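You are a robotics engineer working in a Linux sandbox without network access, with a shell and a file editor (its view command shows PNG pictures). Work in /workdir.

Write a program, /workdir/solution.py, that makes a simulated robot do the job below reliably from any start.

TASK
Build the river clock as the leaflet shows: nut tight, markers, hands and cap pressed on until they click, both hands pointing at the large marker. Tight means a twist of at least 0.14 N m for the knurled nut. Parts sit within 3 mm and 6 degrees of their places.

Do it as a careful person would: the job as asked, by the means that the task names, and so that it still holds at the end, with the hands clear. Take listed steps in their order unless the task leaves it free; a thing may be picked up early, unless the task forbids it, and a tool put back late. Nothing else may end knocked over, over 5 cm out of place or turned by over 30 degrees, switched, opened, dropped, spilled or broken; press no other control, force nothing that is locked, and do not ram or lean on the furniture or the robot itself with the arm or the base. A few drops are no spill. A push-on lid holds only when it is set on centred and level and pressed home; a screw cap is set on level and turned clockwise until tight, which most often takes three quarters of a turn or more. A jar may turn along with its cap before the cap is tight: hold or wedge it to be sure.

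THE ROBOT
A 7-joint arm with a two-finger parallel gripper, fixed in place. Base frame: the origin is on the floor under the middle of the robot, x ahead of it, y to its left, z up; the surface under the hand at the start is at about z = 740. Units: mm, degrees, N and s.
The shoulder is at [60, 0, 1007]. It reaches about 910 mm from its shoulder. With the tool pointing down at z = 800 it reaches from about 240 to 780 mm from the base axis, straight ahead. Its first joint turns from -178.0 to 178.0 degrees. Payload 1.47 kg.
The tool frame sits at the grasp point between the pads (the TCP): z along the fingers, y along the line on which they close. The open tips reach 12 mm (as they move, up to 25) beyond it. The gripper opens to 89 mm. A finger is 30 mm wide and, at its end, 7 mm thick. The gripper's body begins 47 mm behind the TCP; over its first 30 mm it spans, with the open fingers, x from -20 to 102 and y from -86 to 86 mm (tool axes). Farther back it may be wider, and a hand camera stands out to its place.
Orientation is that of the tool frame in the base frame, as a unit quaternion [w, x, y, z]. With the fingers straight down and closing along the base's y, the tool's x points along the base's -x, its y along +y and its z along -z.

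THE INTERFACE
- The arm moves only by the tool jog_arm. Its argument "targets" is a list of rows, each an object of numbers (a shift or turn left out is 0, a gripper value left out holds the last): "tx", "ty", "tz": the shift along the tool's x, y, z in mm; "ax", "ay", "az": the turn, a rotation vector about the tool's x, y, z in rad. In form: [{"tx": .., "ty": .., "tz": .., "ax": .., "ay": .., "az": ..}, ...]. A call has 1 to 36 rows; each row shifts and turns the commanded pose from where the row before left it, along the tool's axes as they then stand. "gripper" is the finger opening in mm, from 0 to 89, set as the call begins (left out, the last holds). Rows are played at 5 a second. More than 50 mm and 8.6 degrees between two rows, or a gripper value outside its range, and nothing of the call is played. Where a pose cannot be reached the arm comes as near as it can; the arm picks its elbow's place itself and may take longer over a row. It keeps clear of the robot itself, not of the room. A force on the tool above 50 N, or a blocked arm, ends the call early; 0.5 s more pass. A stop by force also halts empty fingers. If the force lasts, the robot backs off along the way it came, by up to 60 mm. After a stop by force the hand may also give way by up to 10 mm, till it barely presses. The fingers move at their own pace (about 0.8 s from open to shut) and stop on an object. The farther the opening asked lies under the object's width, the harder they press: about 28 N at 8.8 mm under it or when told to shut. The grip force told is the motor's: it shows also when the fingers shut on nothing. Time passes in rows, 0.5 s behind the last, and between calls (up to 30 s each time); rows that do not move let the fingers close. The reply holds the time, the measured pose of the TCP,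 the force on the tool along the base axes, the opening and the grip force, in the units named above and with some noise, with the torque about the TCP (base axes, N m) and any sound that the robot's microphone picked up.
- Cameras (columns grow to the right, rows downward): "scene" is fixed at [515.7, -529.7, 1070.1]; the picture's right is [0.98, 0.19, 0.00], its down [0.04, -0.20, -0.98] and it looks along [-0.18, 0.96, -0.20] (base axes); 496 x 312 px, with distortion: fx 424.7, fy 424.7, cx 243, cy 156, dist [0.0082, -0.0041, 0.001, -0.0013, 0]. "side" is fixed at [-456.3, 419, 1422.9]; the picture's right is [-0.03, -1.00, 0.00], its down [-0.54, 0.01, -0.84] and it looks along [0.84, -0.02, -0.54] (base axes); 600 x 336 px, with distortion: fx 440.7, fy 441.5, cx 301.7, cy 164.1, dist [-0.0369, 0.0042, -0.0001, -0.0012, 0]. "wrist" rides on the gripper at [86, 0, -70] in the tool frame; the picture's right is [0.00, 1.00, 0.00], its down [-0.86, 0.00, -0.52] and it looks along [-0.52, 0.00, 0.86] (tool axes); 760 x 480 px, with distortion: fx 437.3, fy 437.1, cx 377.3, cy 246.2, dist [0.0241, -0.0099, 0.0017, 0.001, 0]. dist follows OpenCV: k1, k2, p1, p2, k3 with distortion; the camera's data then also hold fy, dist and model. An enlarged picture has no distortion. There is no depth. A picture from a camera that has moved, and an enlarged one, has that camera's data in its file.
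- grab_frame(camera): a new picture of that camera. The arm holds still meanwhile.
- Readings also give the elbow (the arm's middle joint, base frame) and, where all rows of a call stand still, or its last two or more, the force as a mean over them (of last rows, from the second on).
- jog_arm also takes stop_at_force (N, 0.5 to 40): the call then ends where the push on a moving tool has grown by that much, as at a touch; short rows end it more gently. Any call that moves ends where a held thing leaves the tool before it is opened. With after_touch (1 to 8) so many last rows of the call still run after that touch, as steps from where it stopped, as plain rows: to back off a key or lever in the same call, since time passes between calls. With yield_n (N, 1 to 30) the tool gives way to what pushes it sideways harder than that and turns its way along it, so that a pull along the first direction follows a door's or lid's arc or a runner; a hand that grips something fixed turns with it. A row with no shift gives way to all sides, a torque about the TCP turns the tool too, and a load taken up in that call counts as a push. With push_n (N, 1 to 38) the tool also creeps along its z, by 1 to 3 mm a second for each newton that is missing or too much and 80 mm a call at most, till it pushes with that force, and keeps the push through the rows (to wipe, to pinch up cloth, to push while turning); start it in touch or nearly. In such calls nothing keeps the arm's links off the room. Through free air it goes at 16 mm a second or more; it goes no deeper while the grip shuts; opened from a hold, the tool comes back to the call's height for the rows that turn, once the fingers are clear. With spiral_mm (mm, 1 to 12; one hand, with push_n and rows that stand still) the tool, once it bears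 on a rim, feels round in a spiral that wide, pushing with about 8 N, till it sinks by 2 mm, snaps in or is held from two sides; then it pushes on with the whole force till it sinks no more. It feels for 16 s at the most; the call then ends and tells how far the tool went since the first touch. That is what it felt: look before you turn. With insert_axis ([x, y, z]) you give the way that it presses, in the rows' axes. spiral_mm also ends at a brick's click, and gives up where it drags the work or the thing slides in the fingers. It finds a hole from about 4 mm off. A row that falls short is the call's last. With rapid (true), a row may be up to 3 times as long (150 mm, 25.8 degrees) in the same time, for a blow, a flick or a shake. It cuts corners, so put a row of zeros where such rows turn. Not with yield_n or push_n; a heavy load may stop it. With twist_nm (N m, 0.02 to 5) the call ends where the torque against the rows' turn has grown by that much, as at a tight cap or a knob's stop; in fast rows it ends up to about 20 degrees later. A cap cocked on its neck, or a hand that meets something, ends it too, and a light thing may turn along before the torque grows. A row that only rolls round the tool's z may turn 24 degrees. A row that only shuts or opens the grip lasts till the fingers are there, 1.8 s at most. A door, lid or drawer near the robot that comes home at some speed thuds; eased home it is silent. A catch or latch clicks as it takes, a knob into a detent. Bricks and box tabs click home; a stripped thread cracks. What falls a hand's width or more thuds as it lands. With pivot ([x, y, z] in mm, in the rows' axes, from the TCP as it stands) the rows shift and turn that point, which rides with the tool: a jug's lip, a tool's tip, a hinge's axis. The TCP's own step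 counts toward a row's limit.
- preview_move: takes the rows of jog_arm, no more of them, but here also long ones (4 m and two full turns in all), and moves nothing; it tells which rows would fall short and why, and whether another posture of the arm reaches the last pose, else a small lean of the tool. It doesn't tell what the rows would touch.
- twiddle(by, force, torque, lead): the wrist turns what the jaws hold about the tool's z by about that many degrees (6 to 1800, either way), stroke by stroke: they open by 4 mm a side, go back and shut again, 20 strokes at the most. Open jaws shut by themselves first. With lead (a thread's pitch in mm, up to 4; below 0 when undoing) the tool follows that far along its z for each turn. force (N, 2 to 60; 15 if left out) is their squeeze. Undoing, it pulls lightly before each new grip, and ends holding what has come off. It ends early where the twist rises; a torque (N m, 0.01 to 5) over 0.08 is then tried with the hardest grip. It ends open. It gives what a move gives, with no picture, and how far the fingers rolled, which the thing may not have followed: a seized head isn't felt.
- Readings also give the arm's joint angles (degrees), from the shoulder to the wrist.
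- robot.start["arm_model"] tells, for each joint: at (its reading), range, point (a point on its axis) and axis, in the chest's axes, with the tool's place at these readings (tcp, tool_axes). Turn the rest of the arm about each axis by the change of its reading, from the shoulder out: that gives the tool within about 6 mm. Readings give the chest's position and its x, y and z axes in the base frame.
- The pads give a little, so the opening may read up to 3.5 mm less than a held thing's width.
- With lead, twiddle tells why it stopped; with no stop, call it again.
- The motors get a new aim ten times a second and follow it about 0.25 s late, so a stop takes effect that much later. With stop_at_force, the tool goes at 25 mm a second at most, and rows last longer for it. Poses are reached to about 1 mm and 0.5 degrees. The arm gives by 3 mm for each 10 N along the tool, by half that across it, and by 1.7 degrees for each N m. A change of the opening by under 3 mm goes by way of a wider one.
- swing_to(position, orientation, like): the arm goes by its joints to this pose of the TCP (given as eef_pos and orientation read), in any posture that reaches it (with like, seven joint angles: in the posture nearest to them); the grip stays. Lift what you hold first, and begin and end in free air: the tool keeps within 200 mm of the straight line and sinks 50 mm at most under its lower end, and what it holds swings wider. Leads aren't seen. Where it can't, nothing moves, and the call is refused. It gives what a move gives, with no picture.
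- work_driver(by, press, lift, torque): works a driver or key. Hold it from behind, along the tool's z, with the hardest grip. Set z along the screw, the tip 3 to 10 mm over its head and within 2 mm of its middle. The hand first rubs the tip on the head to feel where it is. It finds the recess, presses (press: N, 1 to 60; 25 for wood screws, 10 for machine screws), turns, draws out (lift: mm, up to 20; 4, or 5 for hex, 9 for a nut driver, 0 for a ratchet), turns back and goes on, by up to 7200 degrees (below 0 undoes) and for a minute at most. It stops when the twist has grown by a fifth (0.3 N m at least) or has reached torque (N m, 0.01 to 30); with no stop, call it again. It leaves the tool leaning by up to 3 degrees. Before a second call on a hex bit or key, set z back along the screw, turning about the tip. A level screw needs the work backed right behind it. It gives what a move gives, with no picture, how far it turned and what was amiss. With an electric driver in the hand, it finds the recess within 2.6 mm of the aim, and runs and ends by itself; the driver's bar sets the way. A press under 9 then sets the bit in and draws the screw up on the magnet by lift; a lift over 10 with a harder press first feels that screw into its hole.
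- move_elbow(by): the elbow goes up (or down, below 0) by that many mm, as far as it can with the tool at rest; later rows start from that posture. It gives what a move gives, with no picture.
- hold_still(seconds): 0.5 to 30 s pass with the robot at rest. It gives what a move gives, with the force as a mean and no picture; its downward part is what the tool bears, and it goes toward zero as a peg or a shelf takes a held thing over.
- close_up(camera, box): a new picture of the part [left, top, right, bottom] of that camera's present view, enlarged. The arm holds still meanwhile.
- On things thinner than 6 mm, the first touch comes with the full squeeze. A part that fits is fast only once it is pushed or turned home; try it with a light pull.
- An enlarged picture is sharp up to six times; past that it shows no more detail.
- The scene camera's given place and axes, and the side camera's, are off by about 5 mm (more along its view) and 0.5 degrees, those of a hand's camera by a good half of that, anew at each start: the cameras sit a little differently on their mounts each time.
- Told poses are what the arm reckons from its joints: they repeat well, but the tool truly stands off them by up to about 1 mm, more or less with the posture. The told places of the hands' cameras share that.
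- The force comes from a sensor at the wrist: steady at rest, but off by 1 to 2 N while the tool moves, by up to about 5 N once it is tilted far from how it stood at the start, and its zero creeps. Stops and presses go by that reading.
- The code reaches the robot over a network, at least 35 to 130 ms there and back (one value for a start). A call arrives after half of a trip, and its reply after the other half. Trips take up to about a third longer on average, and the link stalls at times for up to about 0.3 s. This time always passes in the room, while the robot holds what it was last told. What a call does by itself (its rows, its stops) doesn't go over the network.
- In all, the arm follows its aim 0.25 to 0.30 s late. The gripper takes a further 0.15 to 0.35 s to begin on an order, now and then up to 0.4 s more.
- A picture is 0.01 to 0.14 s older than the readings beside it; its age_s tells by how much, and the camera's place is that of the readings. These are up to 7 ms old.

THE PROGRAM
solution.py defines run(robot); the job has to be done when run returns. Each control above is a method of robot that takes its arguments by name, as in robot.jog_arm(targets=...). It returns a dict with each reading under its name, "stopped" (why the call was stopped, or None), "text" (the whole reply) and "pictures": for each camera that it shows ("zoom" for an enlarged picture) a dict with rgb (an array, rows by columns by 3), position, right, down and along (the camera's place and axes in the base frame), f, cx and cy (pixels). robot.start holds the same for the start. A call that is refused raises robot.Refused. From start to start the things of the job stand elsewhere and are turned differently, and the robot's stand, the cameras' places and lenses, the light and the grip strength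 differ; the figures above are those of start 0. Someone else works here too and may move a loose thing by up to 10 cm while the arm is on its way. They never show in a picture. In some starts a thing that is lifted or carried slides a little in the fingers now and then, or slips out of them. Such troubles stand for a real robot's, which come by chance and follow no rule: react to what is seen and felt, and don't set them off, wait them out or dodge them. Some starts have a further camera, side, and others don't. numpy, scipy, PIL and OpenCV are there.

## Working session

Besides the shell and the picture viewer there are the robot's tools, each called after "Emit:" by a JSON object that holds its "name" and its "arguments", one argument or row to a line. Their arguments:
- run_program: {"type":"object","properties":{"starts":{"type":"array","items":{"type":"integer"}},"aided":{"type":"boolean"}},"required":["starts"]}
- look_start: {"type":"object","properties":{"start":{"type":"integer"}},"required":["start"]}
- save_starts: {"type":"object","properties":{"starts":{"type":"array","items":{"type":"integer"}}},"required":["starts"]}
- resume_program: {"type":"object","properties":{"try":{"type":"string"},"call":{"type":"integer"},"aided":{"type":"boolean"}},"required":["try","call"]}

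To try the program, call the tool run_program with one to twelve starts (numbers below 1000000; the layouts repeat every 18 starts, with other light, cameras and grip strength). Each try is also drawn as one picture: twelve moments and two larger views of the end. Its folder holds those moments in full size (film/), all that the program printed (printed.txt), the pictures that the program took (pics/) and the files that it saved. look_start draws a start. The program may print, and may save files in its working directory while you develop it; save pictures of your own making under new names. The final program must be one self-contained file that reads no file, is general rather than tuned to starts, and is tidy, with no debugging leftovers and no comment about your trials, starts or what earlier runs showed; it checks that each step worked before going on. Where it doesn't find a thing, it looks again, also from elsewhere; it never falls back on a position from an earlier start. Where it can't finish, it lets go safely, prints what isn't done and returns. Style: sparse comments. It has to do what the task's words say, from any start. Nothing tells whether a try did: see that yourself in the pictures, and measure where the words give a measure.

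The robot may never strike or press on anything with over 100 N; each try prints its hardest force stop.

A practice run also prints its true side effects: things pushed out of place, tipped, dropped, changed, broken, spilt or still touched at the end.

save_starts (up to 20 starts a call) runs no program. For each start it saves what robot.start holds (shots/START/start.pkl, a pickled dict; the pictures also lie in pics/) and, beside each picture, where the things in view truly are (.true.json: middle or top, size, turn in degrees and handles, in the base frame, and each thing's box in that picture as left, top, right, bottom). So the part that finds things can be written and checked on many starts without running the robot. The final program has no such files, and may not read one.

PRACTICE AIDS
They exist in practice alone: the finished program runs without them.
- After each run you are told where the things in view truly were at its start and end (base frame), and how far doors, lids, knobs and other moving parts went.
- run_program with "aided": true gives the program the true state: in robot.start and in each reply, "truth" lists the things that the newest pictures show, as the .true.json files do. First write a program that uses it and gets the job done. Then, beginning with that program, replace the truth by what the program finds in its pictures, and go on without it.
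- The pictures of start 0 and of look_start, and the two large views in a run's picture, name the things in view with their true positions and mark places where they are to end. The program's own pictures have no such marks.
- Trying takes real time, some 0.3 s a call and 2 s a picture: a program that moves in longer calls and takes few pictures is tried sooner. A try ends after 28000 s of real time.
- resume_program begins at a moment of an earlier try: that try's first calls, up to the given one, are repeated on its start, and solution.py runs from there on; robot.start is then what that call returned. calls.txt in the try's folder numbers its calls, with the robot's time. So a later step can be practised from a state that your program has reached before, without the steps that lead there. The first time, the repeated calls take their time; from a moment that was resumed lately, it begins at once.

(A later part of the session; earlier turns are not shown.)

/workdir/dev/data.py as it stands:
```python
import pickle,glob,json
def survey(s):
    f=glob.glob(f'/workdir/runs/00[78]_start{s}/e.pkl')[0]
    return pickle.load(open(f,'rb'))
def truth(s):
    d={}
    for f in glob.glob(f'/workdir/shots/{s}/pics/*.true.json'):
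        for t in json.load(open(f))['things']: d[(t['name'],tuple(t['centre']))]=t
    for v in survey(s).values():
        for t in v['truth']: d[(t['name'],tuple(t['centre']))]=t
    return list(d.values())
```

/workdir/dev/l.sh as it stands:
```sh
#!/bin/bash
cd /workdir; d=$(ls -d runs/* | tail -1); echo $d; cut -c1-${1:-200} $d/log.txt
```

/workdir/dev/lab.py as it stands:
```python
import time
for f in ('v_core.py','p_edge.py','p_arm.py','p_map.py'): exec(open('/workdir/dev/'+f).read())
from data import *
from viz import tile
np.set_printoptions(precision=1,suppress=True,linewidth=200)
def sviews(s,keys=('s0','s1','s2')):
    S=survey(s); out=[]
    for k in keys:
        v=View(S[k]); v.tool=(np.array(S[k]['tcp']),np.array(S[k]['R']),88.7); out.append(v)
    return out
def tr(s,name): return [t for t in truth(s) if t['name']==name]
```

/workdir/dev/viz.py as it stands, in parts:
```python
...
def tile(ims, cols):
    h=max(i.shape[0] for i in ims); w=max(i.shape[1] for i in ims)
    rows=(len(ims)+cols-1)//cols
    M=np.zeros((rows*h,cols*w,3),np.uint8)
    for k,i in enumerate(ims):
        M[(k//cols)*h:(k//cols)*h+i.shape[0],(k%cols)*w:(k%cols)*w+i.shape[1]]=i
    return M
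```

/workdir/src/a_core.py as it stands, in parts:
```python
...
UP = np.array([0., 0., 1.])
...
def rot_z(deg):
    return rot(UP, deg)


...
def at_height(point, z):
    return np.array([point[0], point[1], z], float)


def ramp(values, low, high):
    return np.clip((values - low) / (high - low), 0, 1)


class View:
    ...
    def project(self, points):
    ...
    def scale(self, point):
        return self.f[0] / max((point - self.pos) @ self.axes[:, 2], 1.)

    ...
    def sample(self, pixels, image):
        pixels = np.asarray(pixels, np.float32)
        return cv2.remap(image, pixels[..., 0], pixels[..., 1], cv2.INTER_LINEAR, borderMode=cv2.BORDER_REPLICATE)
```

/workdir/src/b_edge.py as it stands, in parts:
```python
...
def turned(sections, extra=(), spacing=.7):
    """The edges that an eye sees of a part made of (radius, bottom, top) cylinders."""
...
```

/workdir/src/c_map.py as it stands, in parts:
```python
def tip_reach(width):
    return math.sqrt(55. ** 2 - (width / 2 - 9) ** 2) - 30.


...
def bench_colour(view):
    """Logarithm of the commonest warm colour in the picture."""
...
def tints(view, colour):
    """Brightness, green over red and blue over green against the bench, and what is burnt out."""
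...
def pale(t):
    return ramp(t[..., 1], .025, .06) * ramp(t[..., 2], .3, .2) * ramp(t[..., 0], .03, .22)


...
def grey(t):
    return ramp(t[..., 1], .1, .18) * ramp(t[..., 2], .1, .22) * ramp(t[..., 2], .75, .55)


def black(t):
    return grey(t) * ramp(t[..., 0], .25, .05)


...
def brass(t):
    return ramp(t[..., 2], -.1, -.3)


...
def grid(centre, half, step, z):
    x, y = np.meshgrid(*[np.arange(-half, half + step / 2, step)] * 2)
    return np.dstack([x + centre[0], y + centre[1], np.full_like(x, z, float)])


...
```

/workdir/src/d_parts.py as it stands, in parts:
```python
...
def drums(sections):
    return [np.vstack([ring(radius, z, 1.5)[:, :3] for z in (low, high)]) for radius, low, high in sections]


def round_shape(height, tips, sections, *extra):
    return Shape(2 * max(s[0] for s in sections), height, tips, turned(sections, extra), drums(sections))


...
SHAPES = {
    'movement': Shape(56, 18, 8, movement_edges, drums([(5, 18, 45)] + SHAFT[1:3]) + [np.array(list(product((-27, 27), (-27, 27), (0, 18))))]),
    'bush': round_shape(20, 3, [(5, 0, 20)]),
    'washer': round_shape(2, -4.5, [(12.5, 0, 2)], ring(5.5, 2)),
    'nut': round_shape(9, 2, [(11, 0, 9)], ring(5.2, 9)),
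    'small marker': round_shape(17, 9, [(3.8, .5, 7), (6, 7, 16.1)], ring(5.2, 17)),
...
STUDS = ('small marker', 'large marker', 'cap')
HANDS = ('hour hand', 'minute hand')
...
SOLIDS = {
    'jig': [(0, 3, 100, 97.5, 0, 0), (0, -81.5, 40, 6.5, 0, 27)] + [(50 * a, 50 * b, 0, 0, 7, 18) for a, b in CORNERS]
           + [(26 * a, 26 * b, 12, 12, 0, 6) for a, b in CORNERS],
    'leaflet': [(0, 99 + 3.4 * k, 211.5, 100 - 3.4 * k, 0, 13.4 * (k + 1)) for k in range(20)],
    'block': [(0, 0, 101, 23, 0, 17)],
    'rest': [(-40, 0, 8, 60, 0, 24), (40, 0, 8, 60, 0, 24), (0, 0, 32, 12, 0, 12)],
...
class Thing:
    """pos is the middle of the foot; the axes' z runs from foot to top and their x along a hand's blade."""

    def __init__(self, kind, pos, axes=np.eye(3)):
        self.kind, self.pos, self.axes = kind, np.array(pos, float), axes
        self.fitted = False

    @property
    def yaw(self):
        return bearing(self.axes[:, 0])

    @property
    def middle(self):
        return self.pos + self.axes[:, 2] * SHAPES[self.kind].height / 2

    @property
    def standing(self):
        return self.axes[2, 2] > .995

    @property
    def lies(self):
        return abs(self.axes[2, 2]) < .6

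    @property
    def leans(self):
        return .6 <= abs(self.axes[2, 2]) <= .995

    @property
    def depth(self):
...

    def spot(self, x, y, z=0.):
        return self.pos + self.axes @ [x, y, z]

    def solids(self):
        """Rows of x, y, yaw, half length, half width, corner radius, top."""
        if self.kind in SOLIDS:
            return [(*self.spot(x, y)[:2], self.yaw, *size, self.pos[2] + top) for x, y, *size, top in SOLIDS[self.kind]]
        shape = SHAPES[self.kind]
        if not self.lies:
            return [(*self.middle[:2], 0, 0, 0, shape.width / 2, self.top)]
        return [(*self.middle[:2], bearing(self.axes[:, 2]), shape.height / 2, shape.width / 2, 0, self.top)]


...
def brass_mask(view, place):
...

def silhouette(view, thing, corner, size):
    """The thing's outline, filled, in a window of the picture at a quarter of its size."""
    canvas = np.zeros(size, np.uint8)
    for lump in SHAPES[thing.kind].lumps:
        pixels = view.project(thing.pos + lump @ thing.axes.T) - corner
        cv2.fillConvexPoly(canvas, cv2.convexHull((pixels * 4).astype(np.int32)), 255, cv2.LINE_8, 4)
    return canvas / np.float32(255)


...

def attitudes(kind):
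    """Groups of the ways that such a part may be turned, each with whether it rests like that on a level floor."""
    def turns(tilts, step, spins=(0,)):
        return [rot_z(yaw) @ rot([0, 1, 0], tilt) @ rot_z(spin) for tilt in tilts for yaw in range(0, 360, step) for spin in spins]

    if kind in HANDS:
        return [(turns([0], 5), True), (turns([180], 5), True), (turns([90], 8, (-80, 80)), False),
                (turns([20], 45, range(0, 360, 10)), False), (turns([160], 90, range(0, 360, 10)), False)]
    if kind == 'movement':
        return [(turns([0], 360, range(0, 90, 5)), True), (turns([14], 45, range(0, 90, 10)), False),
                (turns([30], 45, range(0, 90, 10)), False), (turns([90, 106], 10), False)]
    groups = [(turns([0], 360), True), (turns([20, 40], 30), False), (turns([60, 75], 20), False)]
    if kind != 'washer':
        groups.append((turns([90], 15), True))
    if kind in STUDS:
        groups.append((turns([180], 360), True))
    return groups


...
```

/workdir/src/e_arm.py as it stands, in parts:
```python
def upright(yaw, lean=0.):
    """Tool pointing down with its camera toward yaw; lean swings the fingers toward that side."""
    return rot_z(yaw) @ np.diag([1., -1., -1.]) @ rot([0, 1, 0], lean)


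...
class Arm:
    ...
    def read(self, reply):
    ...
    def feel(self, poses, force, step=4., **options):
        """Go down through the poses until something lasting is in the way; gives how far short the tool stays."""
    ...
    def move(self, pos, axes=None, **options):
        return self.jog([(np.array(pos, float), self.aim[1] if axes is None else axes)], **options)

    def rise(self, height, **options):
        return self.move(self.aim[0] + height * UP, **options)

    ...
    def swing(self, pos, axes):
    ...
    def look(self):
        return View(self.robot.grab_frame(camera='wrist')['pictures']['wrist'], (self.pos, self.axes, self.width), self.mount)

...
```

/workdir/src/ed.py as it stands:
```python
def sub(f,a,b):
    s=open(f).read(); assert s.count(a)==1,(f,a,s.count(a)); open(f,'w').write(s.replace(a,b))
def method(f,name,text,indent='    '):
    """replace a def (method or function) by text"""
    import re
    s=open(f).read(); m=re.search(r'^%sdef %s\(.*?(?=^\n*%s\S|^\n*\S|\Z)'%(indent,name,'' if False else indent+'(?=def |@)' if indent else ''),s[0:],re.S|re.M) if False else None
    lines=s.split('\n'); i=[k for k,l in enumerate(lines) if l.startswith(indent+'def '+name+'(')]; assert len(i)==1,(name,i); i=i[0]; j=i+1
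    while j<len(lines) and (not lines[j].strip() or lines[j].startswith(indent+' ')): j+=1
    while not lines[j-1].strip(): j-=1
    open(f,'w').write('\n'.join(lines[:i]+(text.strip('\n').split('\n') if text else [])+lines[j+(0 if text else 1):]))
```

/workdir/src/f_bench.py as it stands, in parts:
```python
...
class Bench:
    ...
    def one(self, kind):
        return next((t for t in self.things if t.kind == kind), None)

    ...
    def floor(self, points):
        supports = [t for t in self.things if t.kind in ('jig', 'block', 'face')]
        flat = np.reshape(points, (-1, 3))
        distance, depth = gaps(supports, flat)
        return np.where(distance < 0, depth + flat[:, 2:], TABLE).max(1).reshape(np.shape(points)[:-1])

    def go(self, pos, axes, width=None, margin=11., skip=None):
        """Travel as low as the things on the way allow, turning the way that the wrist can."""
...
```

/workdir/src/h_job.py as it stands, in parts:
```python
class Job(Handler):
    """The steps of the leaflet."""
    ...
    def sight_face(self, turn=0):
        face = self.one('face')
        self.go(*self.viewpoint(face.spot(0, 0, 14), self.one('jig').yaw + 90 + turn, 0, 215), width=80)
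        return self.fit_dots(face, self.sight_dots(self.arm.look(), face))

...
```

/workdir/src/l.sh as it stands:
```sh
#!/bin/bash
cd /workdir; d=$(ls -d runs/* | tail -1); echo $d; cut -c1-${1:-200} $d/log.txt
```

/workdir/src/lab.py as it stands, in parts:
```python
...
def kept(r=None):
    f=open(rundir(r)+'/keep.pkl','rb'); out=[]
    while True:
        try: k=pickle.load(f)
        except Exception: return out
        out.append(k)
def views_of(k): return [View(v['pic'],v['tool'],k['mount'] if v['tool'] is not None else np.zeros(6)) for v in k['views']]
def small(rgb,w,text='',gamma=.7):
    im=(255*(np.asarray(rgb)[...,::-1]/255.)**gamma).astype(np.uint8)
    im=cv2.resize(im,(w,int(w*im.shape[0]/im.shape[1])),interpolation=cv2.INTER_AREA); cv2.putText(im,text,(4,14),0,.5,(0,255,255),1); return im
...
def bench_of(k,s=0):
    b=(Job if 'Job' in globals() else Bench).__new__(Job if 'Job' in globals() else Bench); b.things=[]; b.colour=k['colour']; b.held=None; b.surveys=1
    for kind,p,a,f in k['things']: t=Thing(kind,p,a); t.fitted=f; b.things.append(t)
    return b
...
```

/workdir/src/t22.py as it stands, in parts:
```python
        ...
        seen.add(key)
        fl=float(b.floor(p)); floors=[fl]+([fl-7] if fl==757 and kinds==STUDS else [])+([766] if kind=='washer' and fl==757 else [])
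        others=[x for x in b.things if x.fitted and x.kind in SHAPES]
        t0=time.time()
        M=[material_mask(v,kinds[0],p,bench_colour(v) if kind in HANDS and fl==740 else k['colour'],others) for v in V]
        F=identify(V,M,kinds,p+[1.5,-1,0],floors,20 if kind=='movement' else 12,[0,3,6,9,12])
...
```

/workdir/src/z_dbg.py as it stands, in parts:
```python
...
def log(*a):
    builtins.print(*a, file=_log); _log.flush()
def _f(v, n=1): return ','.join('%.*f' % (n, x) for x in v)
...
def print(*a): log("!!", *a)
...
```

```bash
cd /workdir/runs; awk '/^ #/{t=$2} t>455 && t<505' 034_start116/log.txt | grep -av '^    ' | cut -c1-140; grep -a '!!' 034_start116/log.txt
```

```text
 #276 456 grip<let_go 386.8,339.8,811.7 y44.3,-0.0 d 0.1,-1.0,0.3 F 0.1,-0.0,-0.1 T 0.06,0.05,-0.01 w 22.0 0
 #277 457 let_go<press_home 386.6,339.9,836.9 y44.4,-0.0 d -0.1,-0.9,0.5 F -0.1,-0.3,-0.4 T 0.05,0.00,-0.01 w 22.0 0
 #278 460 go<close_ups 390.5,337.6,866.4 y-25.4,-0.1 d -0.2,-0.7,0.3 F -0.0,-0.3,-0.3 T 0.06,0.03,-0.02 w 50.0 0
 #280 463 go<close_ups 390.4,343.1,866.5 y44.7,0.0 d 0.6,-0.4,0.4 F 0.1,-0.3,-0.3 T 0.06,0.00,-0.01 w 50.0 0
* seated True small marker -0.1,-0.2,-1.0 0.0 0.73 TRUE-est 0.5,0.7,-1.0 yaw -65.0 tilt 0
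 #282 465 go<sight_face 360.6,402.7,898.9 y44.7,0.0 d -0.7,0.2,-0.2 F 0.0,-0.1,-0.0 T 0.07,0.03,-0.02 w 80.0 0
* face True 343.19,384.52,770.37 -45.51 [8] TRUE-est -0.1,0.7,-0.4 yaw -46.0 tilt 0
 #284 468 go<close_ups 314.4,173.2,820.7 y104.3,0.0 d 0.3,-0.6,0.2 F 0.2,-0.5,-0.3 T 0.05,0.04,-0.01 w 40.0 0
 #286 471 go<close_ups 313.6,174.4,820.3 y34.6,-0.1 d 0.1,0.4,-0.2 F 0.1,-0.4,-0.2 T 0.09,0.02,-0.02 w 40.0 0
* locate True cap 316.0,177.3,741.2 0.0 axis 0.0,0.0,1.0 TRUE-est -0.0,-0.3,-1.2 yaw -78.0 tilt 0
 #288 474 go<close_ups 384.3,146.7,821.0 y-23.1,-0.0 d 0.9,0.1,0.5 F 0.1,-0.5,-0.3 T 0.06,-0.05,-0.01 w 40.0 0
 #290 477 go<close_ups 383.5,146.2,820.8 y46.8,0.0 d -0.1,0.3,0.3 F 0.1,-0.4,-0.2 T 0.05,0.03,-0.01 w 40.0 0
* locate True small marker 384.7,148.0,740.7 0.0 axis 0.0,0.0,1.0 TRUE-est 0.3,-0.0,-0.7 yaw 144.0 tilt 0
 #292 479 go<take 379.2,142.6,787.8 y47.2,-0.0 d -0.7,-0.3,0.2 F 0.0,-0.3,-0.3 T 0.05,0.01,-0.01 w 24.8 0
 #293 481 feel<take 380.4,142.7,775.1 y47.2,0.1 d 0.5,-0.2,-0.2 F 0.3,-0.3,-0.1 T 0.05,0.05,-0.01 w 24.8 0
 #294 482 grip<take 380.3,142.7,775.1 y47.2,0.1 d 0.4,-0.2,-0.2 F 0.2,-0.3,-0.2 T 0.06,0.00,-0.01 w 12.4 28
* hold small marker 6.8,-0.0,34.4 slide,turn 1.8,0.0 TRUE-est 1.0,-0.7,-0.7 yaw 144.0 tilt 1
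 #296 483 take<fetch 380.4,142.2,797.7 y47.2,0.1 d 0.5,-0.7,0.4 F 0.2,-0.4,-0.5 T 0.07,0.03,-0.01 w 12.4 28
* took small marker 379.9,142.9,775.3 yaw 47 lean 0 w 12/25
 #297 486 go<lower 295.0,336.4,830.7 y44.7,0.0 d 0.9,0.1,0.2 F -0.0,0.0,-0.5 T 0.06,0.00,-0.01 w 12.4 27
* hold small marker 6.8,-0.0,34.4 slide,turn 1.0,0.0 TRUE-est 0.2,-0.2,-1.3 yaw 141.0 tilt 0
 #299 488 lower<press_home 294.1,336.3,827.2 y44.6,0.0 d 0.0,0.0,-0.3 F 0.1,-0.2,-0.2 T 0.04,0.02,-0.01 w 12.4 28
 #300 490 feel<lower 294.3,336.7,811.5 y44.7,0.0 d 0.2,0.4,3.0 F 0.3,-0.1,0.9 T 0.09,0.06,0.00 w 12.4 28 heard: snap stopped in row 5: TOUCH
* lowered 0.0 snap
 #301 491 grip<let_go 294.3,336.6,811.4 y44.2,0.0 d 0.0,-0.1,-0.1 F 0.2,-0.1,0.0 T 0.03,0.03,-0.01 w 22.0 0
 #302 492 let_go<press_home 294.0,336.5,836.9 y44.0,0.1 d -0.3,-0.2,0.4 F 0.1,-0.3,-0.1 T 0.05,0.02,-0.01 w 22.0 0
 #303 495 go<close_ups 302.3,338.8,866.6 y-25.5,0.4 d -0.8,-0.3,0.4 F -0.0,-0.2,-0.4 T 0.02,0.00,-0.01 w 50.0 0
 #305 498 go<close_ups 302.2,344.5,866.1 y44.6,0.0 d -0.0,0.2,-0.1 F 0.1,-0.3,-0.2 T 0.00,0.03,-0.01 w 50.0 0
* seated True small marker 0.1,0.1,-0.0 0.0 0.67 TRUE-est 0.0,-0.1,-1.1 yaw 141.0 tilt 0
 #307 499 go<sight_face 361.4,401.4,898.8 y44.4,0.0 d 0.2,-0.9,-0.4 F 0.1,0.2,-0.2 T 0.00,-0.02,-0.01 w 80.0 0
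* face True 342.98,384.80,771.29 -44.99 [8] TRUE-est 0.1,0.3,-1.3 yaw -45.0 tilt 0
 #309 502 go<close_ups 538.5,225.1,821.0 y95.2,0.1 d 0.5,-0.7,0.5 F 0.4,-0.3,-0.4 T 0.02,-0.01,0.00 w 40.0 0
!! marker at 3: the small marker slid in the fingers
!! marker at 3: the arm stopped on its way: stopped in row 8: the held thing left the tool; the commanded pose is now the measured one
!! The clock is built.
```

```bash
cd /workdir/runs; grep -a -A3 'go<take\|_jog<go' 035_start124/log.txt | grep -a 'TOUCH' | cut -c1-120 | awk '{print $1,$2,$3,$4,$5,$(NF-6),$(NF-5),$(NF-4)}' | head -20; for r in 036 037 038 039; do echo $r; grep -a 'TOUCH' ${r}_start124/log.txt | cut -c1-120 | head -3; done; cat 035_start124/pics/$(ls 035_start124/pics | grep wrist.json | tail -1)
```

```text
#56 110 _jog<feel 446.9,491.5,782.6 y45.5,0.0 w 56.1 28
#139 246 _jog<feel 514.2,362.7,763.5 y98.0,0.1 -0.05,-0.01,0.01 w 32.1
#302 578 _jog<feel 493.9,451.1,813.1 y-42.9,0.2 T -0.08,-0.07,0.01 w
#354 671 _jog<feel 392.2,337.6,768.6 y90.3,0.3 -0.11,-0.04,0.02 w 17.1
#355 672 _jog<feel 392.3,337.4,768.6 y90.3,0.3 -0.11,-0.03,0.01 w 17.1
#386 718 _jog<feel 406.0,448.0,819.7 y47.0,0.3 -0.07,0.00,0.02 w 12.3
#433 802 _jog<feel 432.2,432.1,810.7 y-12.5,86.2 0.14,0.50,-0.19 w 12.0
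#448 824 _jog<feel 384.3,346.0,777.8 y70.7,0.1 w 12.3 28
#449 825 _jog<feel 384.3,345.8,777.8 y70.6,0.1 w 12.3 28
#472 867 _jog<feel 403.0,535.4,813.4 y47.4,-0.1 -0.01,0.05,0.03 w 12.3
#516 941 _jog<feel 387.8,334.8,770.7 y106.7,63.1 0.25,0.15,0.19 w 15.9
#517 942 _jog<feel 387.8,334.8,770.7 y106.8,63.1 0.27,0.16,0.19 w 15.9
#533 971 _jog<feel 455.5,412.1,812.6 y107.9,86.0 0.47,0.15,0.25 w 15.9
#549 993 _jog<feel 490.5,539.9,813.8 y47.2,0.1 -0.11,0.01,0.04 w 16.5
#601 1072 _jog<feel 448.2,493.3,833.9 y48.2,-0.0 T -0.11,0.03,0.01 w
#712 1249 _jog<feel 448.3,493.7,849.8 y45.1,0.1 -0.10,0.07,0.02 w 13.5
#730 1282 _jog<feel 384.6,346.0,768.1 y70.4,0.0 -0.15,0.08,0.02 w 12.0
036
 #5 246 feel 516.6,357.1,772.3 y98.1,-0.2 d 0.6,1.1,11.7 F 0.0,0.4,2.2 T -0.05,-0.07,0.02 w 32.1 0 stopped in row 3: TOU
 #13 255 feel 516.1,355.1,770.8 y97.9,-0.2 d 0.1,-0.9,10.2 F -0.2,0.1,-0.2 T -0.04,-0.03,0.01 w 32.1 0 stopped in row 3:
 #14 256 feel 514.9,355.8,763.6 y97.9,-0.2 d -1.1,-0.2,3.0 F 0.0,0.3,0.3 T -0.02,0.00,0.01 w 32.1 0 stopped in row 6: TO
037
 #5 247 feel 515.9,355.4,763.8 y98.1,-0.2 d -0.1,-0.6,3.2 F -0.2,0.1,0.8 T -0.02,-0.01,0.01 w 32.1 1 stopped in row 5: T
 #13 256 feel 516.4,356.7,763.5 y98.0,0.2 d 0.4,0.7,2.9 F -0.5,0.1,0.7 T -0.06,-0.05,0.01 w 32.1 0 stopped in row 5: TOU
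 #21 265 feel 515.4,355.6,763.9 y97.5,-0.2 d -0.6,-0.4,3.3 F -0.2,0.3,0.4 T -0.04,-0.02,0.00 w 32.4 0 stopped in row 5: 
038
 #5 247 feel 516.2,356.2,772.6 y74.9,0.1 d 0.2,0.2,12.0 F -0.3,0.1,0.9 T -0.04,-0.03,0.01 w 32.1 0 stopped in row 3: TOU
 #14 256 feel 515.3,356.7,772.8 y74.8,-0.3 d 0.3,-0.3,12.2 F -0.6,-0.1,1.8 T -0.09,-0.07,-0.01 w 32.1 0 stopped in row 2
 #23 266 feel 513.6,356.5,772.6 y75.0,-0.1 d -0.4,-0.5,12.0 F -1.3,0.0,2.8 T -0.11,-0.07,-0.01 w 32.4 0 stopped in row 2
039
 #6 248 feel 514.9,364.1,763.7 y94.9,-0.1 d -0.4,0.1,3.1 F -0.4,-0.2,0.6 T -0.01,-0.03,0.02 w 32.1 0 stopped in row 5: T
 #15 259 feel 515.7,363.8,763.5 y94.8,0.1 d 0.4,-0.2,2.9 F -0.2,0.1,0.6 T -0.05,-0.01,0.01 w 32.1 0 stopped in row 5: TO
 #24 269 feel 516.2,363.7,763.5 y94.8,0.0 d -0.1,-0.3,2.9 F -0.4,0.2,0.4 T -0.08,-0.04,0.01 w 32.1 0 stopped in row 5: T
{"position": [348.3, 490.6, 1240.5], "right": [0.7102, -0.704, -0.0025], "down": [-0.704, -0.7102, 0.0063], "along": [-0.0062, -0.0027, -1.0], "f": 437.3, "cx": 377.3, "cy": 246.2, "fy": 437.1, "dist": [0.0241, -0.0099, 0.0017, 0.001, 0], "model": "radial", "age_s": 0.032}
```

```bash
cd /workdir/src; cat > q.py <<'E'
from lab import *
K=[k for k in kept('034_start124') if k['name']=='survey']
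print(len(K))
ims=[]
for k in (K[0],K[2],K[3],K[4]):
    v=views_of(k)[0]; p,a,w=v.tool
    row=[]
    for s in (-1,1):
        u=v.project(p+a@[0,s*w/2,tip_reach(w)]).round().astype(int) if not ims else U[s]
        if not ims: U=globals().get('U',{}); U[s]=u
        c=v.rgb[u[1]-25:u[1]+25,u[0]-30:u[0]+30].astype(np.uint8)[...,::-1]
        c=cv2.resize(c,None,fx=5,fy=5,interpolation=cv2.INTER_CUBIC); c[::25]=c[::25]//2; c[:,::25]=c[:,::25]//2
        row.append(c)
    ims.append(np.vstack(row)); print(w,U)
cv2.imwrite('/workdir/m1.png',np.hstack(ims))
E
python3 q.py
```

```text
6
88.8 {-1: array([213, 366]), 1: array([550, 366])}
88.8 {-1: array([213, 366]), 1: array([550, 366])}
88.8 {-1: array([213, 366]), 1: array([550, 366])}
88.8 {-1: array([213, 366]), 1: array([550, 366])}
```

View /workdir/m1.png

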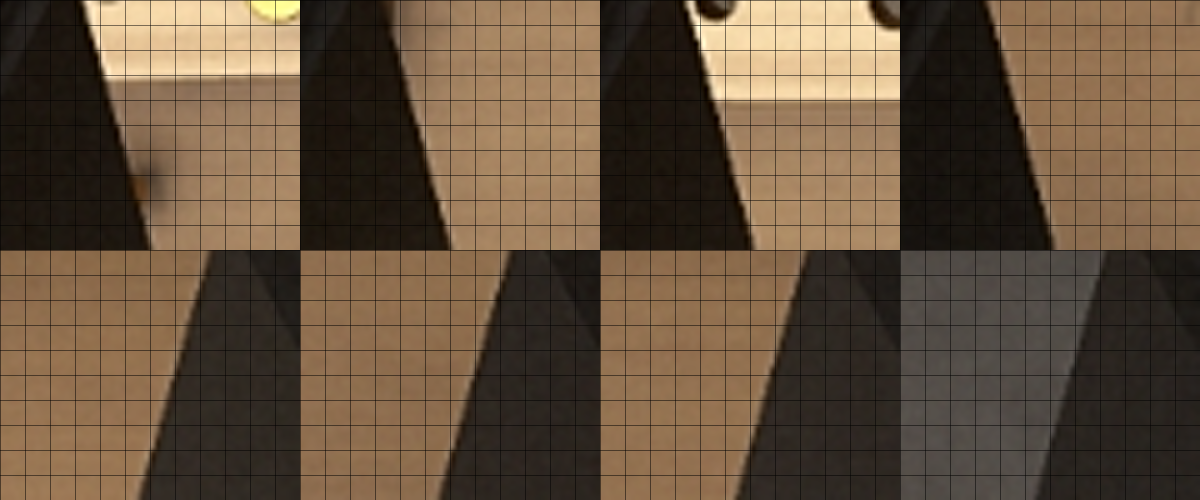

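```bash
cd /workdir/src; cat > z_exp.py <<'E'
JOINTS = True
def run(robot):
    b = Job(robot); a = b.arm
    a.mount = np.array([-1.519,-0.671,-2.442,-0.127,0.335,-0.103])
    b.things = [Thing('jig', [446.5,490.8,751], rot_z(-44.8)), Thing('face', [448,492.7,770.3], rot_z(-43.2)), Thing('movement', [447.6,492.3,751], rot_z(-44.8))]
    def probe(tag):
        a.move(at_height(a.aim[0], 930))
        b.sight_face(); 
        p = b.one('face').spot(40, -30, 14)
        b.go(p + 50 * UP, upright(45), width=20)
        for _ in range(2):
            a.feel([(p + 15 * UP, upright(45))], 3., step=2); log('* touch', tag, _f(a.pos), 'push %.1f' % a.push, _f(a.joints, 0)); a.rise(8, rest=1)
    b.colour = bench_colour(a.look())
    probe('a')
    a.move(at_height(a.aim[0], 1000)); log('* swing', a.swing(at_height(a.aim[0], 990), upright(45)))
    probe('b')
E
cp d_parts.py /tmp/d_new.py; (cd ../bak1; cat a_core.py b_edge.py c_map.py d_parts.py e_arm.py f_bench.py g_face.py h_hand.py h_job.py ../src/z_dbg.py ../src/z_exp.py > ../solution.py)
```

```text
(no output)
```

Emit:
{"name": "resume_program", "arguments": {
  "try": "035_start124",
  "call": 166,
  "aided": true
}}

```text
start 124: the program ran to its end; ended at 347 s after 24 calls; force stops 0; side effects: none; picture: runs/041_start124/film.png
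truly, at the start (base frame, mm): clock movement middle [645.0, 103.0, 774.0], turned 37.0 degrees; clock face middle [313.0, 674.0, 771.0], turned -25.0 degrees; washer middle [616.0, 176.0, 767.0], turned -135.0 degrees; large hour marker middle [532.0, 260.0, 758.0], turned -135.0 degrees; small hour marker middle [426.0, 287.0, 748.0], turned -16.0 degrees; small hour marker middle [701.0, 231.0, 748.0], turned -62.0 degrees; small hour marker middle [466.0, 254.0, 748.0], turned 88.0 degrees; knurled nut middle [639.0, 398.0, 744.0], turned 148.0 degrees; hour hand middle [650.0, 326.0, 744.0], turned -84.0 degrees; minute hand middle [753.0, 403.0, 744.0], turned -16.0 degrees; center cap middle [532.0, 343.0, 745.0], turned -136.0 degrees; drilled block middle [559.0, 233.0, 753.0], turned -45.0 degrees
truly, at the end (base frame, mm): clock movement middle [449.0, 492.0, 786.0], turned 135.0 degrees; clock face middle [453.0, 497.0, 777.0], turned -43.0 degrees; washer middle [515.0, 356.0, 741.0], turned -136.0 degrees; large hour marker middle [503.0, 301.0, 758.0], turned -133.0 degrees; small hour marker middle [426.0, 287.0, 748.0], turned -16.0 degrees; small hour marker middle [701.0, 231.0, 748.0], turned -62.0 degrees; small hour marker middle [466.0, 254.0, 748.0], turned 88.0 degrees; knurled nut middle [639.0, 398.0, 744.0], turned 148.0 degrees; hour hand middle [650.0, 326.0, 744.0], turned -84.0 degrees; minute hand middle [753.0, 403.0, 744.0], turned -16.0 degrees; center cap middle [532.0, 343.0, 745.0], turned -136.0 degrees; drilled block middle [530.0, 276.0, 753.0], turned -44.0 degrees; leaflet middle [645.0, 659.0, 873.0], turned -45.0 degrees; drying rest middle [310.0, 669.0, 752.0], turned -37.0 degrees
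```

```bash
cd /workdir/src; ./l.sh 170 | grep -a '^\*\|#0 \|#1 \|!!'
```

```text
 #0 311 __init__<<lambda> 508.9,339.2,811.1 y83.4,12.2 d  F 0.0,0.6,-0.2 T -0.06,-0.01,0.00 w 40.5 0 j -110,-31,141,112,44,42,-79
* face True 448.40,493.62,772.59 -43.15 [8] TRUE-est 0.9,-0.6,-2.6 yaw -43.0 tilt 0
* touch a 457.4,444.5,810.1 push 0.5 -96,-45,134,94,37,58,-19
* touch a 457.3,444.6,810.2 push 0.8 -95,-45,134,94,37,57,-19
* swing True
* face True 447.87,492.91,770.22 -43.10 [8] TRUE-est 1.4,0.1,-0.2 yaw -43.0 tilt 0
* touch b 457.3,443.7,807.8 push 0.7 46,34,3,96,-2,49,4
* touch b 456.4,443.9,807.7 push 1.2 46,34,3,96,-2,49,4
```

```bash
cd /workdir/src
cat > q.py <<'E'
from t22 import *
ims=[]
for run,i in (('033_start9',48),('035_start148',131),('035_start17',88),('035_start5',84),('034_start119',None),('034_start110',None)):
    K=kept(run); k=K[i] if i else [k for k in K if k['name']=='locate minute hand'][0]
    V=views_of(k); b=bench_of(k); g=Thing(k['name'][7:],*k['guess']); p=g.middle; fl=float(b.floor(p))
    v=V[-1]; col=bench_colour(v) if fl==740 else k['colour']; t=tints(v,col)
    ims+= [small(v.rgb,300,run), small(np.dstack([pale(t)*255]*3),300,'pale',1), small(np.dstack([ramp(t[...,0],-.6,.6)*255]*3),300,'light',1), small(np.dstack([ramp(t[...,1],-.15,.2)*255]*3),300,'g-r',1),small(np.dstack([ramp(t[...,2],-.25,.25)*255]*3),300,'b-g',1)]
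cv2.imwrite('/workdir/m1.png',tile(ims,5))
E
python3 q.py
```

```text
(no output)
```

View /workdir/m1.png

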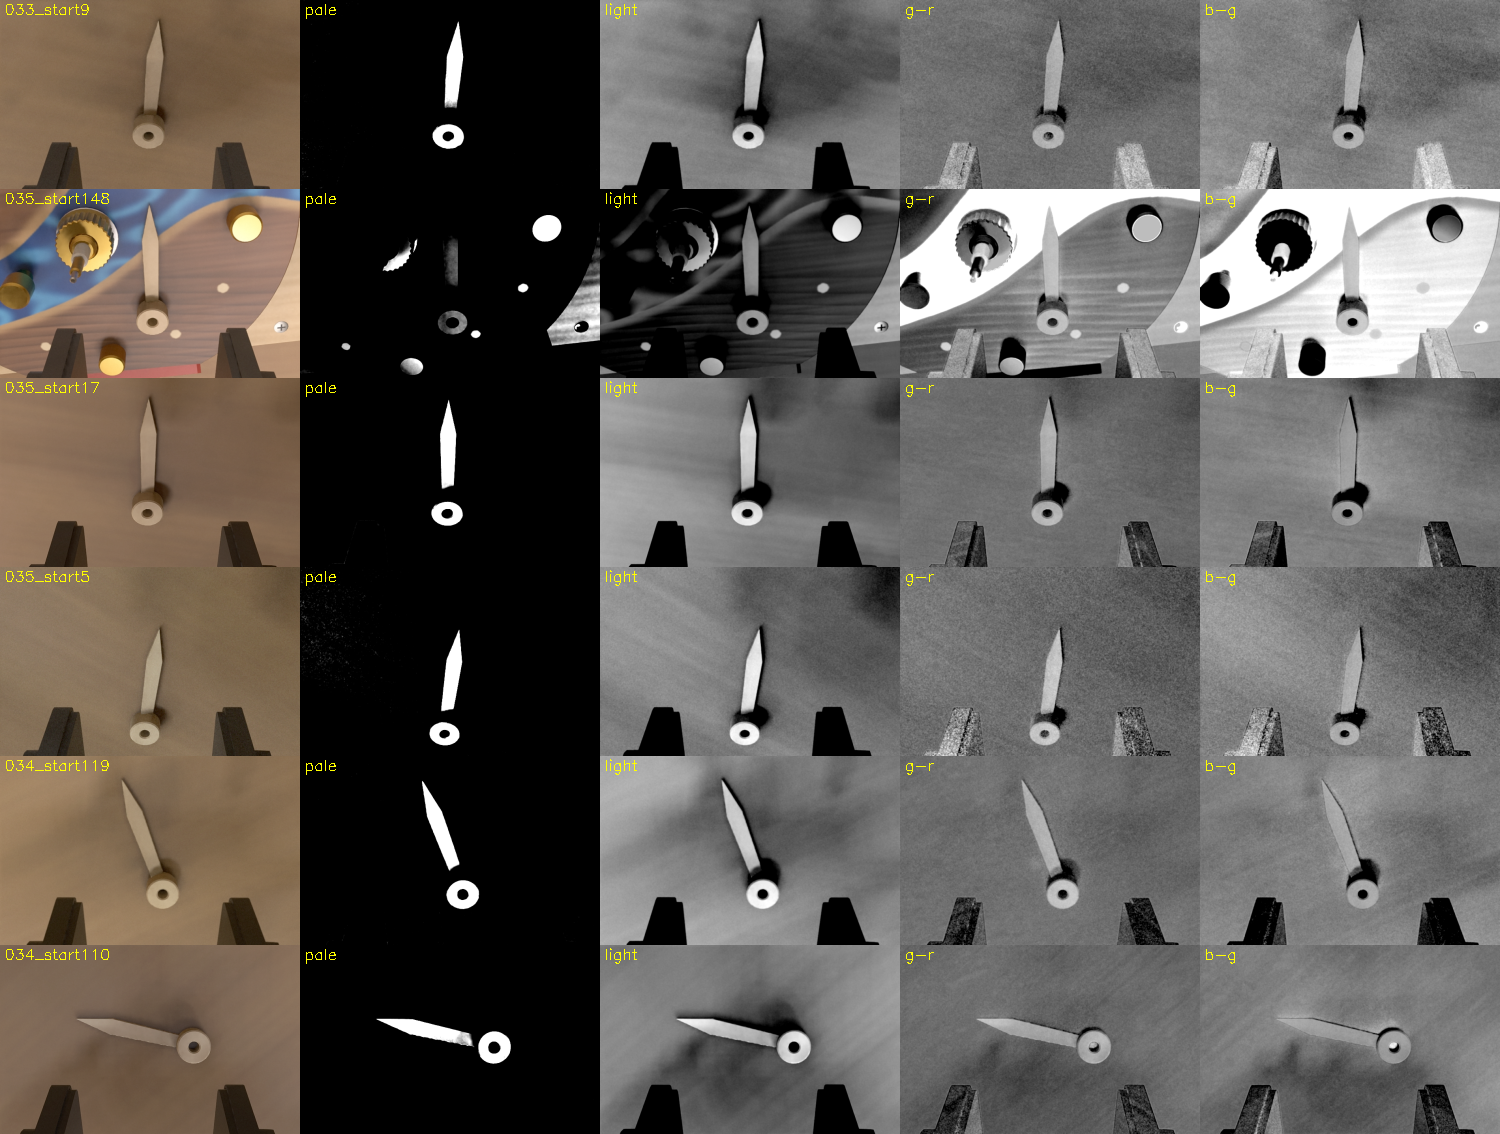

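```bash
cd /workdir/runs; for r in 02[2-9]_* 03[0-4]_* 040_*; do f=$r/log.txt; [ -f $f ] || f=$r/printed.txt; [ -f $f ] && grep -a 'left the tool\|slipped\|slid in' $f | grep -av '^ #' | cut -c1-110 | sed "s/^/$r /"; done | head -30
```

```text
034_start116 !! marker at 3: the small marker slid in the fingers
034_start116 !! marker at 3: the arm stopped on its way: stopped in row 8: the held thing left the tool; the commanded pose
034_start119 !! marker at 6: the small marker slid in the fingers
034_start148 !! movement: the arm stopped on its way: stopped in row 10: the held thing left the tool; the commanded pose i
040_start201 movement: the arm stopped on its way: stopped in row 3: the held thing left the tool; the commanded pose is no
```

```bash
cd /workdir/runs; for r in 02[2-9]_* 03[0-3]_*; do f=$r/log.txt; [ -f $f ] && grep -a -B12 'left the tool' $f | grep -a 'left the tool\|took\|hold' | cut -c1-100 | sed "s/^/$r /"; done | head -20; grep -a -B7 -A1 '^ #.*left the tool' 034_start148/log.txt | cut -c1-150 | head -12
```

```text
028_start121 * hold small marker 0.5,0.0,35.0 fit -0.3,0.4,-0.6 turn -0.0,-2.3,-0.0 0.78 TRUE-est -0.7,0.3,-0.9 y
028_start121  #206 319 go<lower 491.0,375.6,825.7 y45.0,-0.1 d -0.1,0.7,2.6 F -0.4,-0.1,-0.5 T 0.01,-0.07,0.00 w 
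028_start148 * hold small marker -0.6,0.0,34.2 fit -0.7,-0.0,0.9 turn 0.0,-2.1,0.0 0.75 TRUE-est -0.6,-0.8,-0.6 y
028_start148  #258 380 go<lower 584.6,233.3,816.0 y24.6,0.2 d 70.1,-198.6,-6.1 F -0.7,4.0,1.8 T -0.39,-0.06,-0.02
029_start124 * hold movement 0.0,0.0,31.1 fit -2.1,0.0,0.7 turn -0.0,-1.7,-0.0 0.50 TRUE-est 1.0,-0.7,1.2 yaw 37.
029_start124  #32 64 go<lower 498.6,386.0,812.7 y43.1,-0.2 d 52.1,-104.8,20.6 F -2.2,1.6,0.1 T -0.18,-0.26,0.01 w
032_start21  #117 462  486.7,387.4,815.9 y68.2,1.0 d 0.3,3.0,-3.6 F 1.8,-3.4,10.5 T -0.12,0.01,-0.01 w 27.2 17 s
* locate True movement 741.3,317.8,738.3 40.3 axis 0.0,0.0,1.0 TRUE-est 0.7,-0.8,1.7 yaw -50.0 tilt 0
 #27 54 go<take 737.5,314.7,779.8 y40.3,11.8 d -0.4,-0.2,-0.3 F 0.5,-0.2,-0.4 T 0.03,0.03,0.01 w 68.9 0
 #28 55 feel<take 738.1,315.0,768.9 y40.3,11.8 d 0.2,0.1,0.7 F 0.1,-0.4,-0.2 T 0.05,0.01,0.01 w 68.9 0
 #29 57 grip<take 738.1,315.1,768.9 y40.3,11.8 d 0.2,0.2,0.7 F 0.1,-0.4,0.5 T 0.07,0.04,0.01 w 55.9 28
* hold movement -2.1,0.0,30.8 slide,turn 0.4,0.0 TRUE-est 0.7,-0.8,1.7 yaw -50.0 tilt 0
 #31 58 take<fetch 738.0,315.3,790.2 y40.3,12.0 d 0.1,0.4,0.0 F 0.3,-0.2,-0.5 T 0.03,0.04,0.01 w 55.9 28
* took movement 737.9,314.9,768.2 yaw 40 lean 12 w 56/69
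 #32 61 go<set_down 538.3,292.1,821.4 y38.9,12.3 d 121.8,16.7,34.9 F -0.4,0.1,-0.1 T 0.02,-0.05,-0.01 w 0.0 20 stopped in row 10: the held thing left 
!! movement: the arm stopped on its way: stopped in row 10: the held thing left the tool; the commanded pose is now the measured one
```

```bash
cd /workdir/src; cat > x1.py <<'E'
from ed import *
f='d_parts.py'
sub(f,"turned(sections, extra), drums(sections))","turned(sections, extra), drums([*sections, (1, 0, height)]))")
s=open(f).read()
a=s.index("    @property\n    def depth(self):"); b=s.index("    def spot(self")
s=s[:a]+'''    @property
    def lumps(self):
        return [self.pos + lump @ self.axes.T for lump in SHAPES[self.kind].lumps]

    @property
    def depth(self):
        """From the middle down to the lowest point."""
        return self.middle[2] - np.vstack(self.lumps)[:, 2].min()

    @property
    def top(self):
        return np.vstack(self.lumps)[:, 2].max()

'''+s[b:]
open(f,'w').write(s)
method(f,'solids','''
    def solids(self):
        """Rows of x, y, yaw, half length, half width, corner radius, top."""
        if not self.standing:
            outlines = [(cv2.minAreaRect(lump[:, :2].astype(np.float32)), lump[:, 2].max()) for lump in self.lumps]
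            return [(*centre, yaw, size[0] / 2, size[1] / 2, 0, top) for (centre, size, yaw), top in outlines]
        prisms = SOLIDS.get(self.kind) or [(0, 0, 0, 0, SHAPES[self.kind].width / 2, SHAPES[self.kind].height)]
        return [(*self.spot(x, y)[:2], self.yaw, *size, self.pos[2] + top) for x, y, *size, top in prisms]
''')
s=open(f).read()
s=s[:s.index("def silhouette(")]+'''def silhouette(view, lumps, corner, size):
    """The lumps' outline, filled, in a window of the picture at a quarter of its size."""
    canvas = np.zeros(size, np.uint8)
    for lump in lumps:
        cv2.fillConvexPoly(canvas, cv2.convexHull(((view.project(lump) - corner) * 4).astype(np.int32)), 255, cv2.LINE_8, 4)
    return canvas / np.float32(255)


def material_mask(view, kind, place, colour, others=()):
    """1 where the picture shows that part's material, less than 0 elsewhere, and about 0 on the other lumps."""
    if kind == 'movement':
        tint = tints(view, colour)[::4, ::4]
        mask = 2 * np.maximum(black(tint), brass(tint)) - 1
    elif kind == 'washer':
        mask = 1.4 * grey(tints(view, colour)[::4, ::4]) - .4
    elif kind in HANDS:
        mask = 1.4 * pale(tints(view, bench_colour(view))[::4, ::4]) - .4
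    else:
        mask = 2 * brass_mask(view, place) - 1
    return np.where(silhouette(view, others, 0, mask.shape) > 0, np.minimum(mask, .15), mask).astype(np.float32)


def match_outline(views, masks, guess, reach=12, rises=(0,)):
    """Shift a part to where its outline covers most of its material; gives that area in mm2 and the outline's own."""
    lumps, middle, covered, area = guess.lumps, guess.middle, 0, 0
    places = np.vstack([grid(middle, reach, reach / 20, middle[2] + rise) for rise in rises])
    for view, mask in zip(views, masks):
        anchor = view.project(middle)
        half = int(np.abs(view.project(np.vstack(lumps)) - anchor).max() / 4) + 2
        kernel = silhouette(view, lumps, anchor - 4 * half, (2 * half + 1,) * 2) * np.float32(16 / view.scale(middle) ** 2 / len(views))
        covered += view.sample(view.project(places) / 4, cv2.filter2D(mask, -1, kernel, borderType=cv2.BORDER_CONSTANT))
        area += kernel.sum()
    guess.pos = guess.pos + places[np.unravel_index(covered.argmax(), covered.shape)] - middle
    return float(covered.max()), area


'''+s[s.index("def attitudes("):]
open(f,'w').write(s)
sub('t22.py',"others=[x for x in b.things if x.fitted and x.kind in SHAPES]","others=[l for x in b.things if x.fitted and x.kind in SHAPES for l in x.lumps[:3]]")
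sub('t22.py',"bench_colour(v) if kind in HANDS and fl==740 else k['colour']","k['colour']")
sub('t22.py',"[fl-7] if fl==757 and kinds==STUDS","[fl-7] if (fl==757 or fl>780) and kinds==STUDS")
E
python3 x1.py; R="033_start15 033_start9 034_start110 034_start115 034_start116 034_start119 034_start121 034_start124 034_start148 034_start21"; S="035_start1 035_start11 035_start124 035_start148 035_start17 035_start5"
(OMP_NUM_THREADS=1 python3 t22.py hand,movement,washer $R > o1.txt 2>&1 &); OMP_NUM_THREADS=1 timeout 560 python3 t22.py hand,movement,washer $S > o2.txt 2>&1; sed 's/minute  /min /g; s/hour ha /hr /g; s/movemen /mov /g; s/washer /w /g' o2.txt | cut -c1-135
```

```text
ok  1 2 ('movemen', 0, 740.0) | mov t0 z738.7 s1.80 sh0.68 c0.60R | mov t14 z742.4 s1.12 sh0.24 c0.53 2s
ok  11 2 ('movemen', 0, 740.0) | mov t0 z738.4 s1.69 sh0.57 c0.63R | mov t14 z741.1 s1.19 sh0.31 c0.56 2s
ok  124 2 ('movemen', 0, 740.0) | mov t0 z739.2 s1.79 sh0.67 c0.63R | mov t15 z745.2 s1.19 sh0.32 c0.56 2s
ok  124 5 ('movemen', 0, 740.0) | mov t0 z739.9 s1.80 sh0.68 c0.65R | mov t13 z750.3 s1.22 sh0.31 c0.60 2s
ok  124 10 ('washer', 0, 766.0) | w t0 z766.1 s1.94 sh0.94 c0.50 |  1s
BAD 124 14 ('washer', 0, 740.0) | None |  0s
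non 124 17 None | w t54 z800.2 s1.36 sh0.36 c0.35 |  0s
ok  124 81 ('hour ha', 0, 740.0) | hr t0 z742.5 s2.03 sh0.95 c0.42R | hr t180 z750.4 s1.86 sh0.79 c0.43R 5s
BAD 124 85 ('hour ha', 0, 740.0) | hr t0 z742.6 s2.02 sh0.95 c0.39R | hr t180 z750.5 s1.84 sh0.76 c0.41R 5s
BAD 124 91 ('minute ', 0, 740.0) | min t180 z748.0 s1.78 sh0.70 c0.54R | min t3 z744.9 s1.78 sh0.82 c0.51 5s
BAD 124 94 ('minute ', 0, 740.0) | min t180 z747.4 s1.78 sh0.70 c0.49R | min t2 z744.5 s1.76 sh0.78 c0.48 5s
BAD 124 97 ('minute ', 0, 740.0) | min t180 z747.4 s1.78 sh0.70 c0.50R | min t2 z744.6 s1.78 sh0.82 c0.51 5s
ok  148 2 ('movemen', 0, 740.0) | mov t0 z738.3 s1.69 sh0.57 c0.58R | mov t12 z740.4 s1.18 sh0.32 c0.50 3s
ok  148 4 ('movemen', 0, 740.0) | mov t0 z738.5 s1.73 sh0.61 c0.60R | mov t15 z741.4 s1.04 sh0.19 c0.52 3s
ok  148 7 ('movemen', 11, 752.0) | mov t11 z755.0 s1.66 sh0.72 c0.71 | mov t0 z754.7 s1.42 sh0.30 c0.75R 3s
ok  148 9 ('movemen', 0, 740.0) | mov t0 z738.2 s1.76 sh0.64 c0.60R | mov t13 z739.6 s1.12 sh0.27 c0.51 2s
BAD 148 14 ('washer', 0, 766.0) | w t57 z769.2 s1.31 sh0.31 c0.33 |  0s
non 148 18 None | None |  0s
non 148 20 None | w t0 z740.0 s1.22 sh0.17 c0.77R | w t22 z743.9 s1.20 sh0.20 c0.77 1s
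non 148 22 None | None |  0s
non 148 25 None | w t0 z739.8 s1.21 sh0.16 c0.77R | w t26 z743.3 s1.18 sh0.18 c0.77 1s
non 148 35 None | w t0 z740.0 s1.12 sh0.00 c0.72R | w t20 z744.3 s0.96 sh0.00 c0.72 0s
non 148 37 None | w t0 z740.6 s1.22 sh0.17 c0.75R | w t29 z748.5 s1.21 sh0.21 c0.75 1s
ok  148 98 ('hour ha', 0, 740.0) | hr t0 z739.6 s2.05 sh0.93 c0.52R | hr t180 z747.5 s1.72 sh0.74 c0.47R 5s
non 148 102 None | None |  4s
non 148 104 None | hr t0 z738.6 s1.31 sh0.20 c0.37R | hr t180 z746.8 s1.24 sh0.16 c0.37R 4s
non 148 108 None | hr t0 z739.2 s1.30 sh0.18 c0.37R | hr t180 z748.0 s1.25 sh0.17 c0.37R 5s
non 148 110 None | hr t180 z749.8 s1.48 sh0.41 c0.48R | hr t27 z737.4 s1.46 sh0.46 c0.49 4s
non 148 118 None | hr t0 z738.5 s1.29 sh0.18 c0.37R | hr t87 z742.7 s1.26 sh0.42 c0.56 4s
BAD 148 122 ('hour ha', 90, 736.0) | None |  4s
ok  148 125 ('minute ', 0, 740.0) | min t0 z739.9 s2.07 sh0.95 c0.61R | min t180 z747.9 s1.68 sh0.66 c0.55R 5s
ok  148 127 ('minute ', 0, 740.0) | min t0 z739.4 s2.03 sh0.91 c0.50R | min t180 z747.2 s1.56 sh0.66 c0.41R 5s
ok  148 131 ('minute ', 0, 784.0) | min t0 z783.2 s2.07 sh0.95 c0.53R | min t180 z791.2 s1.63 sh0.71 c0.45R 5s
BAD 148 133 ('minute ', 0, 784.0) | min t0 z782.7 s1.47 sh0.37 c0.37R | min t14 z785.8 s1.38 sh0.38 c0.38 5s
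non 148 135 None | None |  4s
non 148 144 None | None |  5s
ok  17 2 ('movemen', 0, 740.0) | mov t0 z738.7 s1.84 sh0.72 c0.58R | mov t13 z743.9 s1.07 sh0.25 c0.48 2s
ok  17 5 ('movemen', 9, 752.0) | mov t0 z754.4 s1.40 sh0.28 c0.75R | mov t11 z755.0 s1.22 sh0.34 c0.65 2s
ok  17 7 ('movemen', 0, 740.0) | mov t0 z738.5 s1.84 sh0.72 c0.62R | mov t11 z742.9 s1.09 sh0.23 c0.54 2s
ok  17 12 ('washer', 0, 766.0) | w t0 z765.8 s1.94 sh0.94 c0.45 |  1s
ok  17 16 ('washer', 0, 740.0) | w t0 z739.4 s2.02 sh0.90 c0.28R | w t62 z750.2 s1.07 sh0.30 c0.32 1s
ok  17 19 ('washer', 0, 740.0) | w t0 z739.6 s2.00 sh0.88 c0.32R | w t63 z750.1 s0.91 sh0.27 c0.30 1s
ok  17 71 ('hour ha', 0, 740.0) | hr t0 z740.0 s2.08 sh0.96 c0.56R | hr t180 z747.9 s1.74 sh0.77 c0.50R 5s
ok  17 75 ('hour ha', 180, 784.0) | hr t180 z791.5 s1.95 sh0.87 c0.61R | hr t0 z783.4 s1.53 sh0.65 c0.46R 4s
ok  17 77 ('hour ha', 180, 740.0) | hr t180 z747.7 s1.94 sh0.86 c0.55R | hr t0 z739.6 s1.63 sh0.68 c0.46R 4s
ok  17 84 ('hour ha', 180, 740.0) | hr t180 z748.2 s1.92 sh0.84 c0.59R | hr t0 z740.1 s1.60 sh0.66 c0.48R 4s
ok  17 88 ('minute ', 0, 740.0) | min t0 z740.3 s2.04 sh0.92 c0.47R | min t180 z748.2 s1.60 sh0.67 c0.40R 5s
ok  17 92 ('minute ', 0, 740.0) | min t0 z740.2 s2.04 sh0.92 c0.47R | min t180 z748.1 s1.60 sh0.66 c0.41R 5s
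ok  5 2 ('movemen', 0, 740.0) | mov t0 z738.6 s1.82 sh0.70 c0.61R | mov t14 z743.1 s1.30 sh0.41 c0.55 2s
BAD 5 5 ('movemen', 11, 752.0) | mov t0 z758.3 s1.54 sh0.42 c0.67R | mov t14 z762.4 s1.33 sh0.48 c0.57 2s
BAD 5 7 ('movemen', 11, 752.0) | mov t0 z756.0 s1.55 sh0.43 c0.66R | mov t14 z762.8 s1.30 sh0.47 c0.55 2s
ok  5 9 ('movemen', 0, 740.0) | mov t0 z739.1 s1.78 sh0.66 c0.63R | mov t13 z748.3 s1.23 sh0.37 c0.56 2s
ok  5 75 ('hour ha', 0, 740.0) | hr t0 z740.3 s1.99 sh0.87 c0.52R | hr t180 z748.5 s1.77 sh0.78 c0.48R 4s
non 5 79 None | hr t0 z739.8 s1.56 sh0.46 c0.33R | hr t180 z747.3 s1.47 sh0.42 c0.34R 4s
non 5 82 None | hr t0 z738.3 s1.55 sh0.43 c0.32R | hr t156 z750.4 s1.50 sh0.56 c0.31 4s
BAD 5 84 ('minute ', 0, 740.0) | min t0 z740.4 s1.46 sh0.38 c0.32R | min t180 z746.8 s1.44 sh0.39 c0.30R 5s
ok  5 87 ('minute ', 0, 740.0) | min t0 z739.7 s2.06 sh0.94 c0.53R | min t180 z747.8 s1.64 sh0.73 c0.44R 5s
ok  5 91 ('minute ', 0, 740.0) | min t0 z740.0 s2.06 sh0.94 c0.52R | min t180 z747.9 s1.52 sh0.74 c0.35R 5s
```

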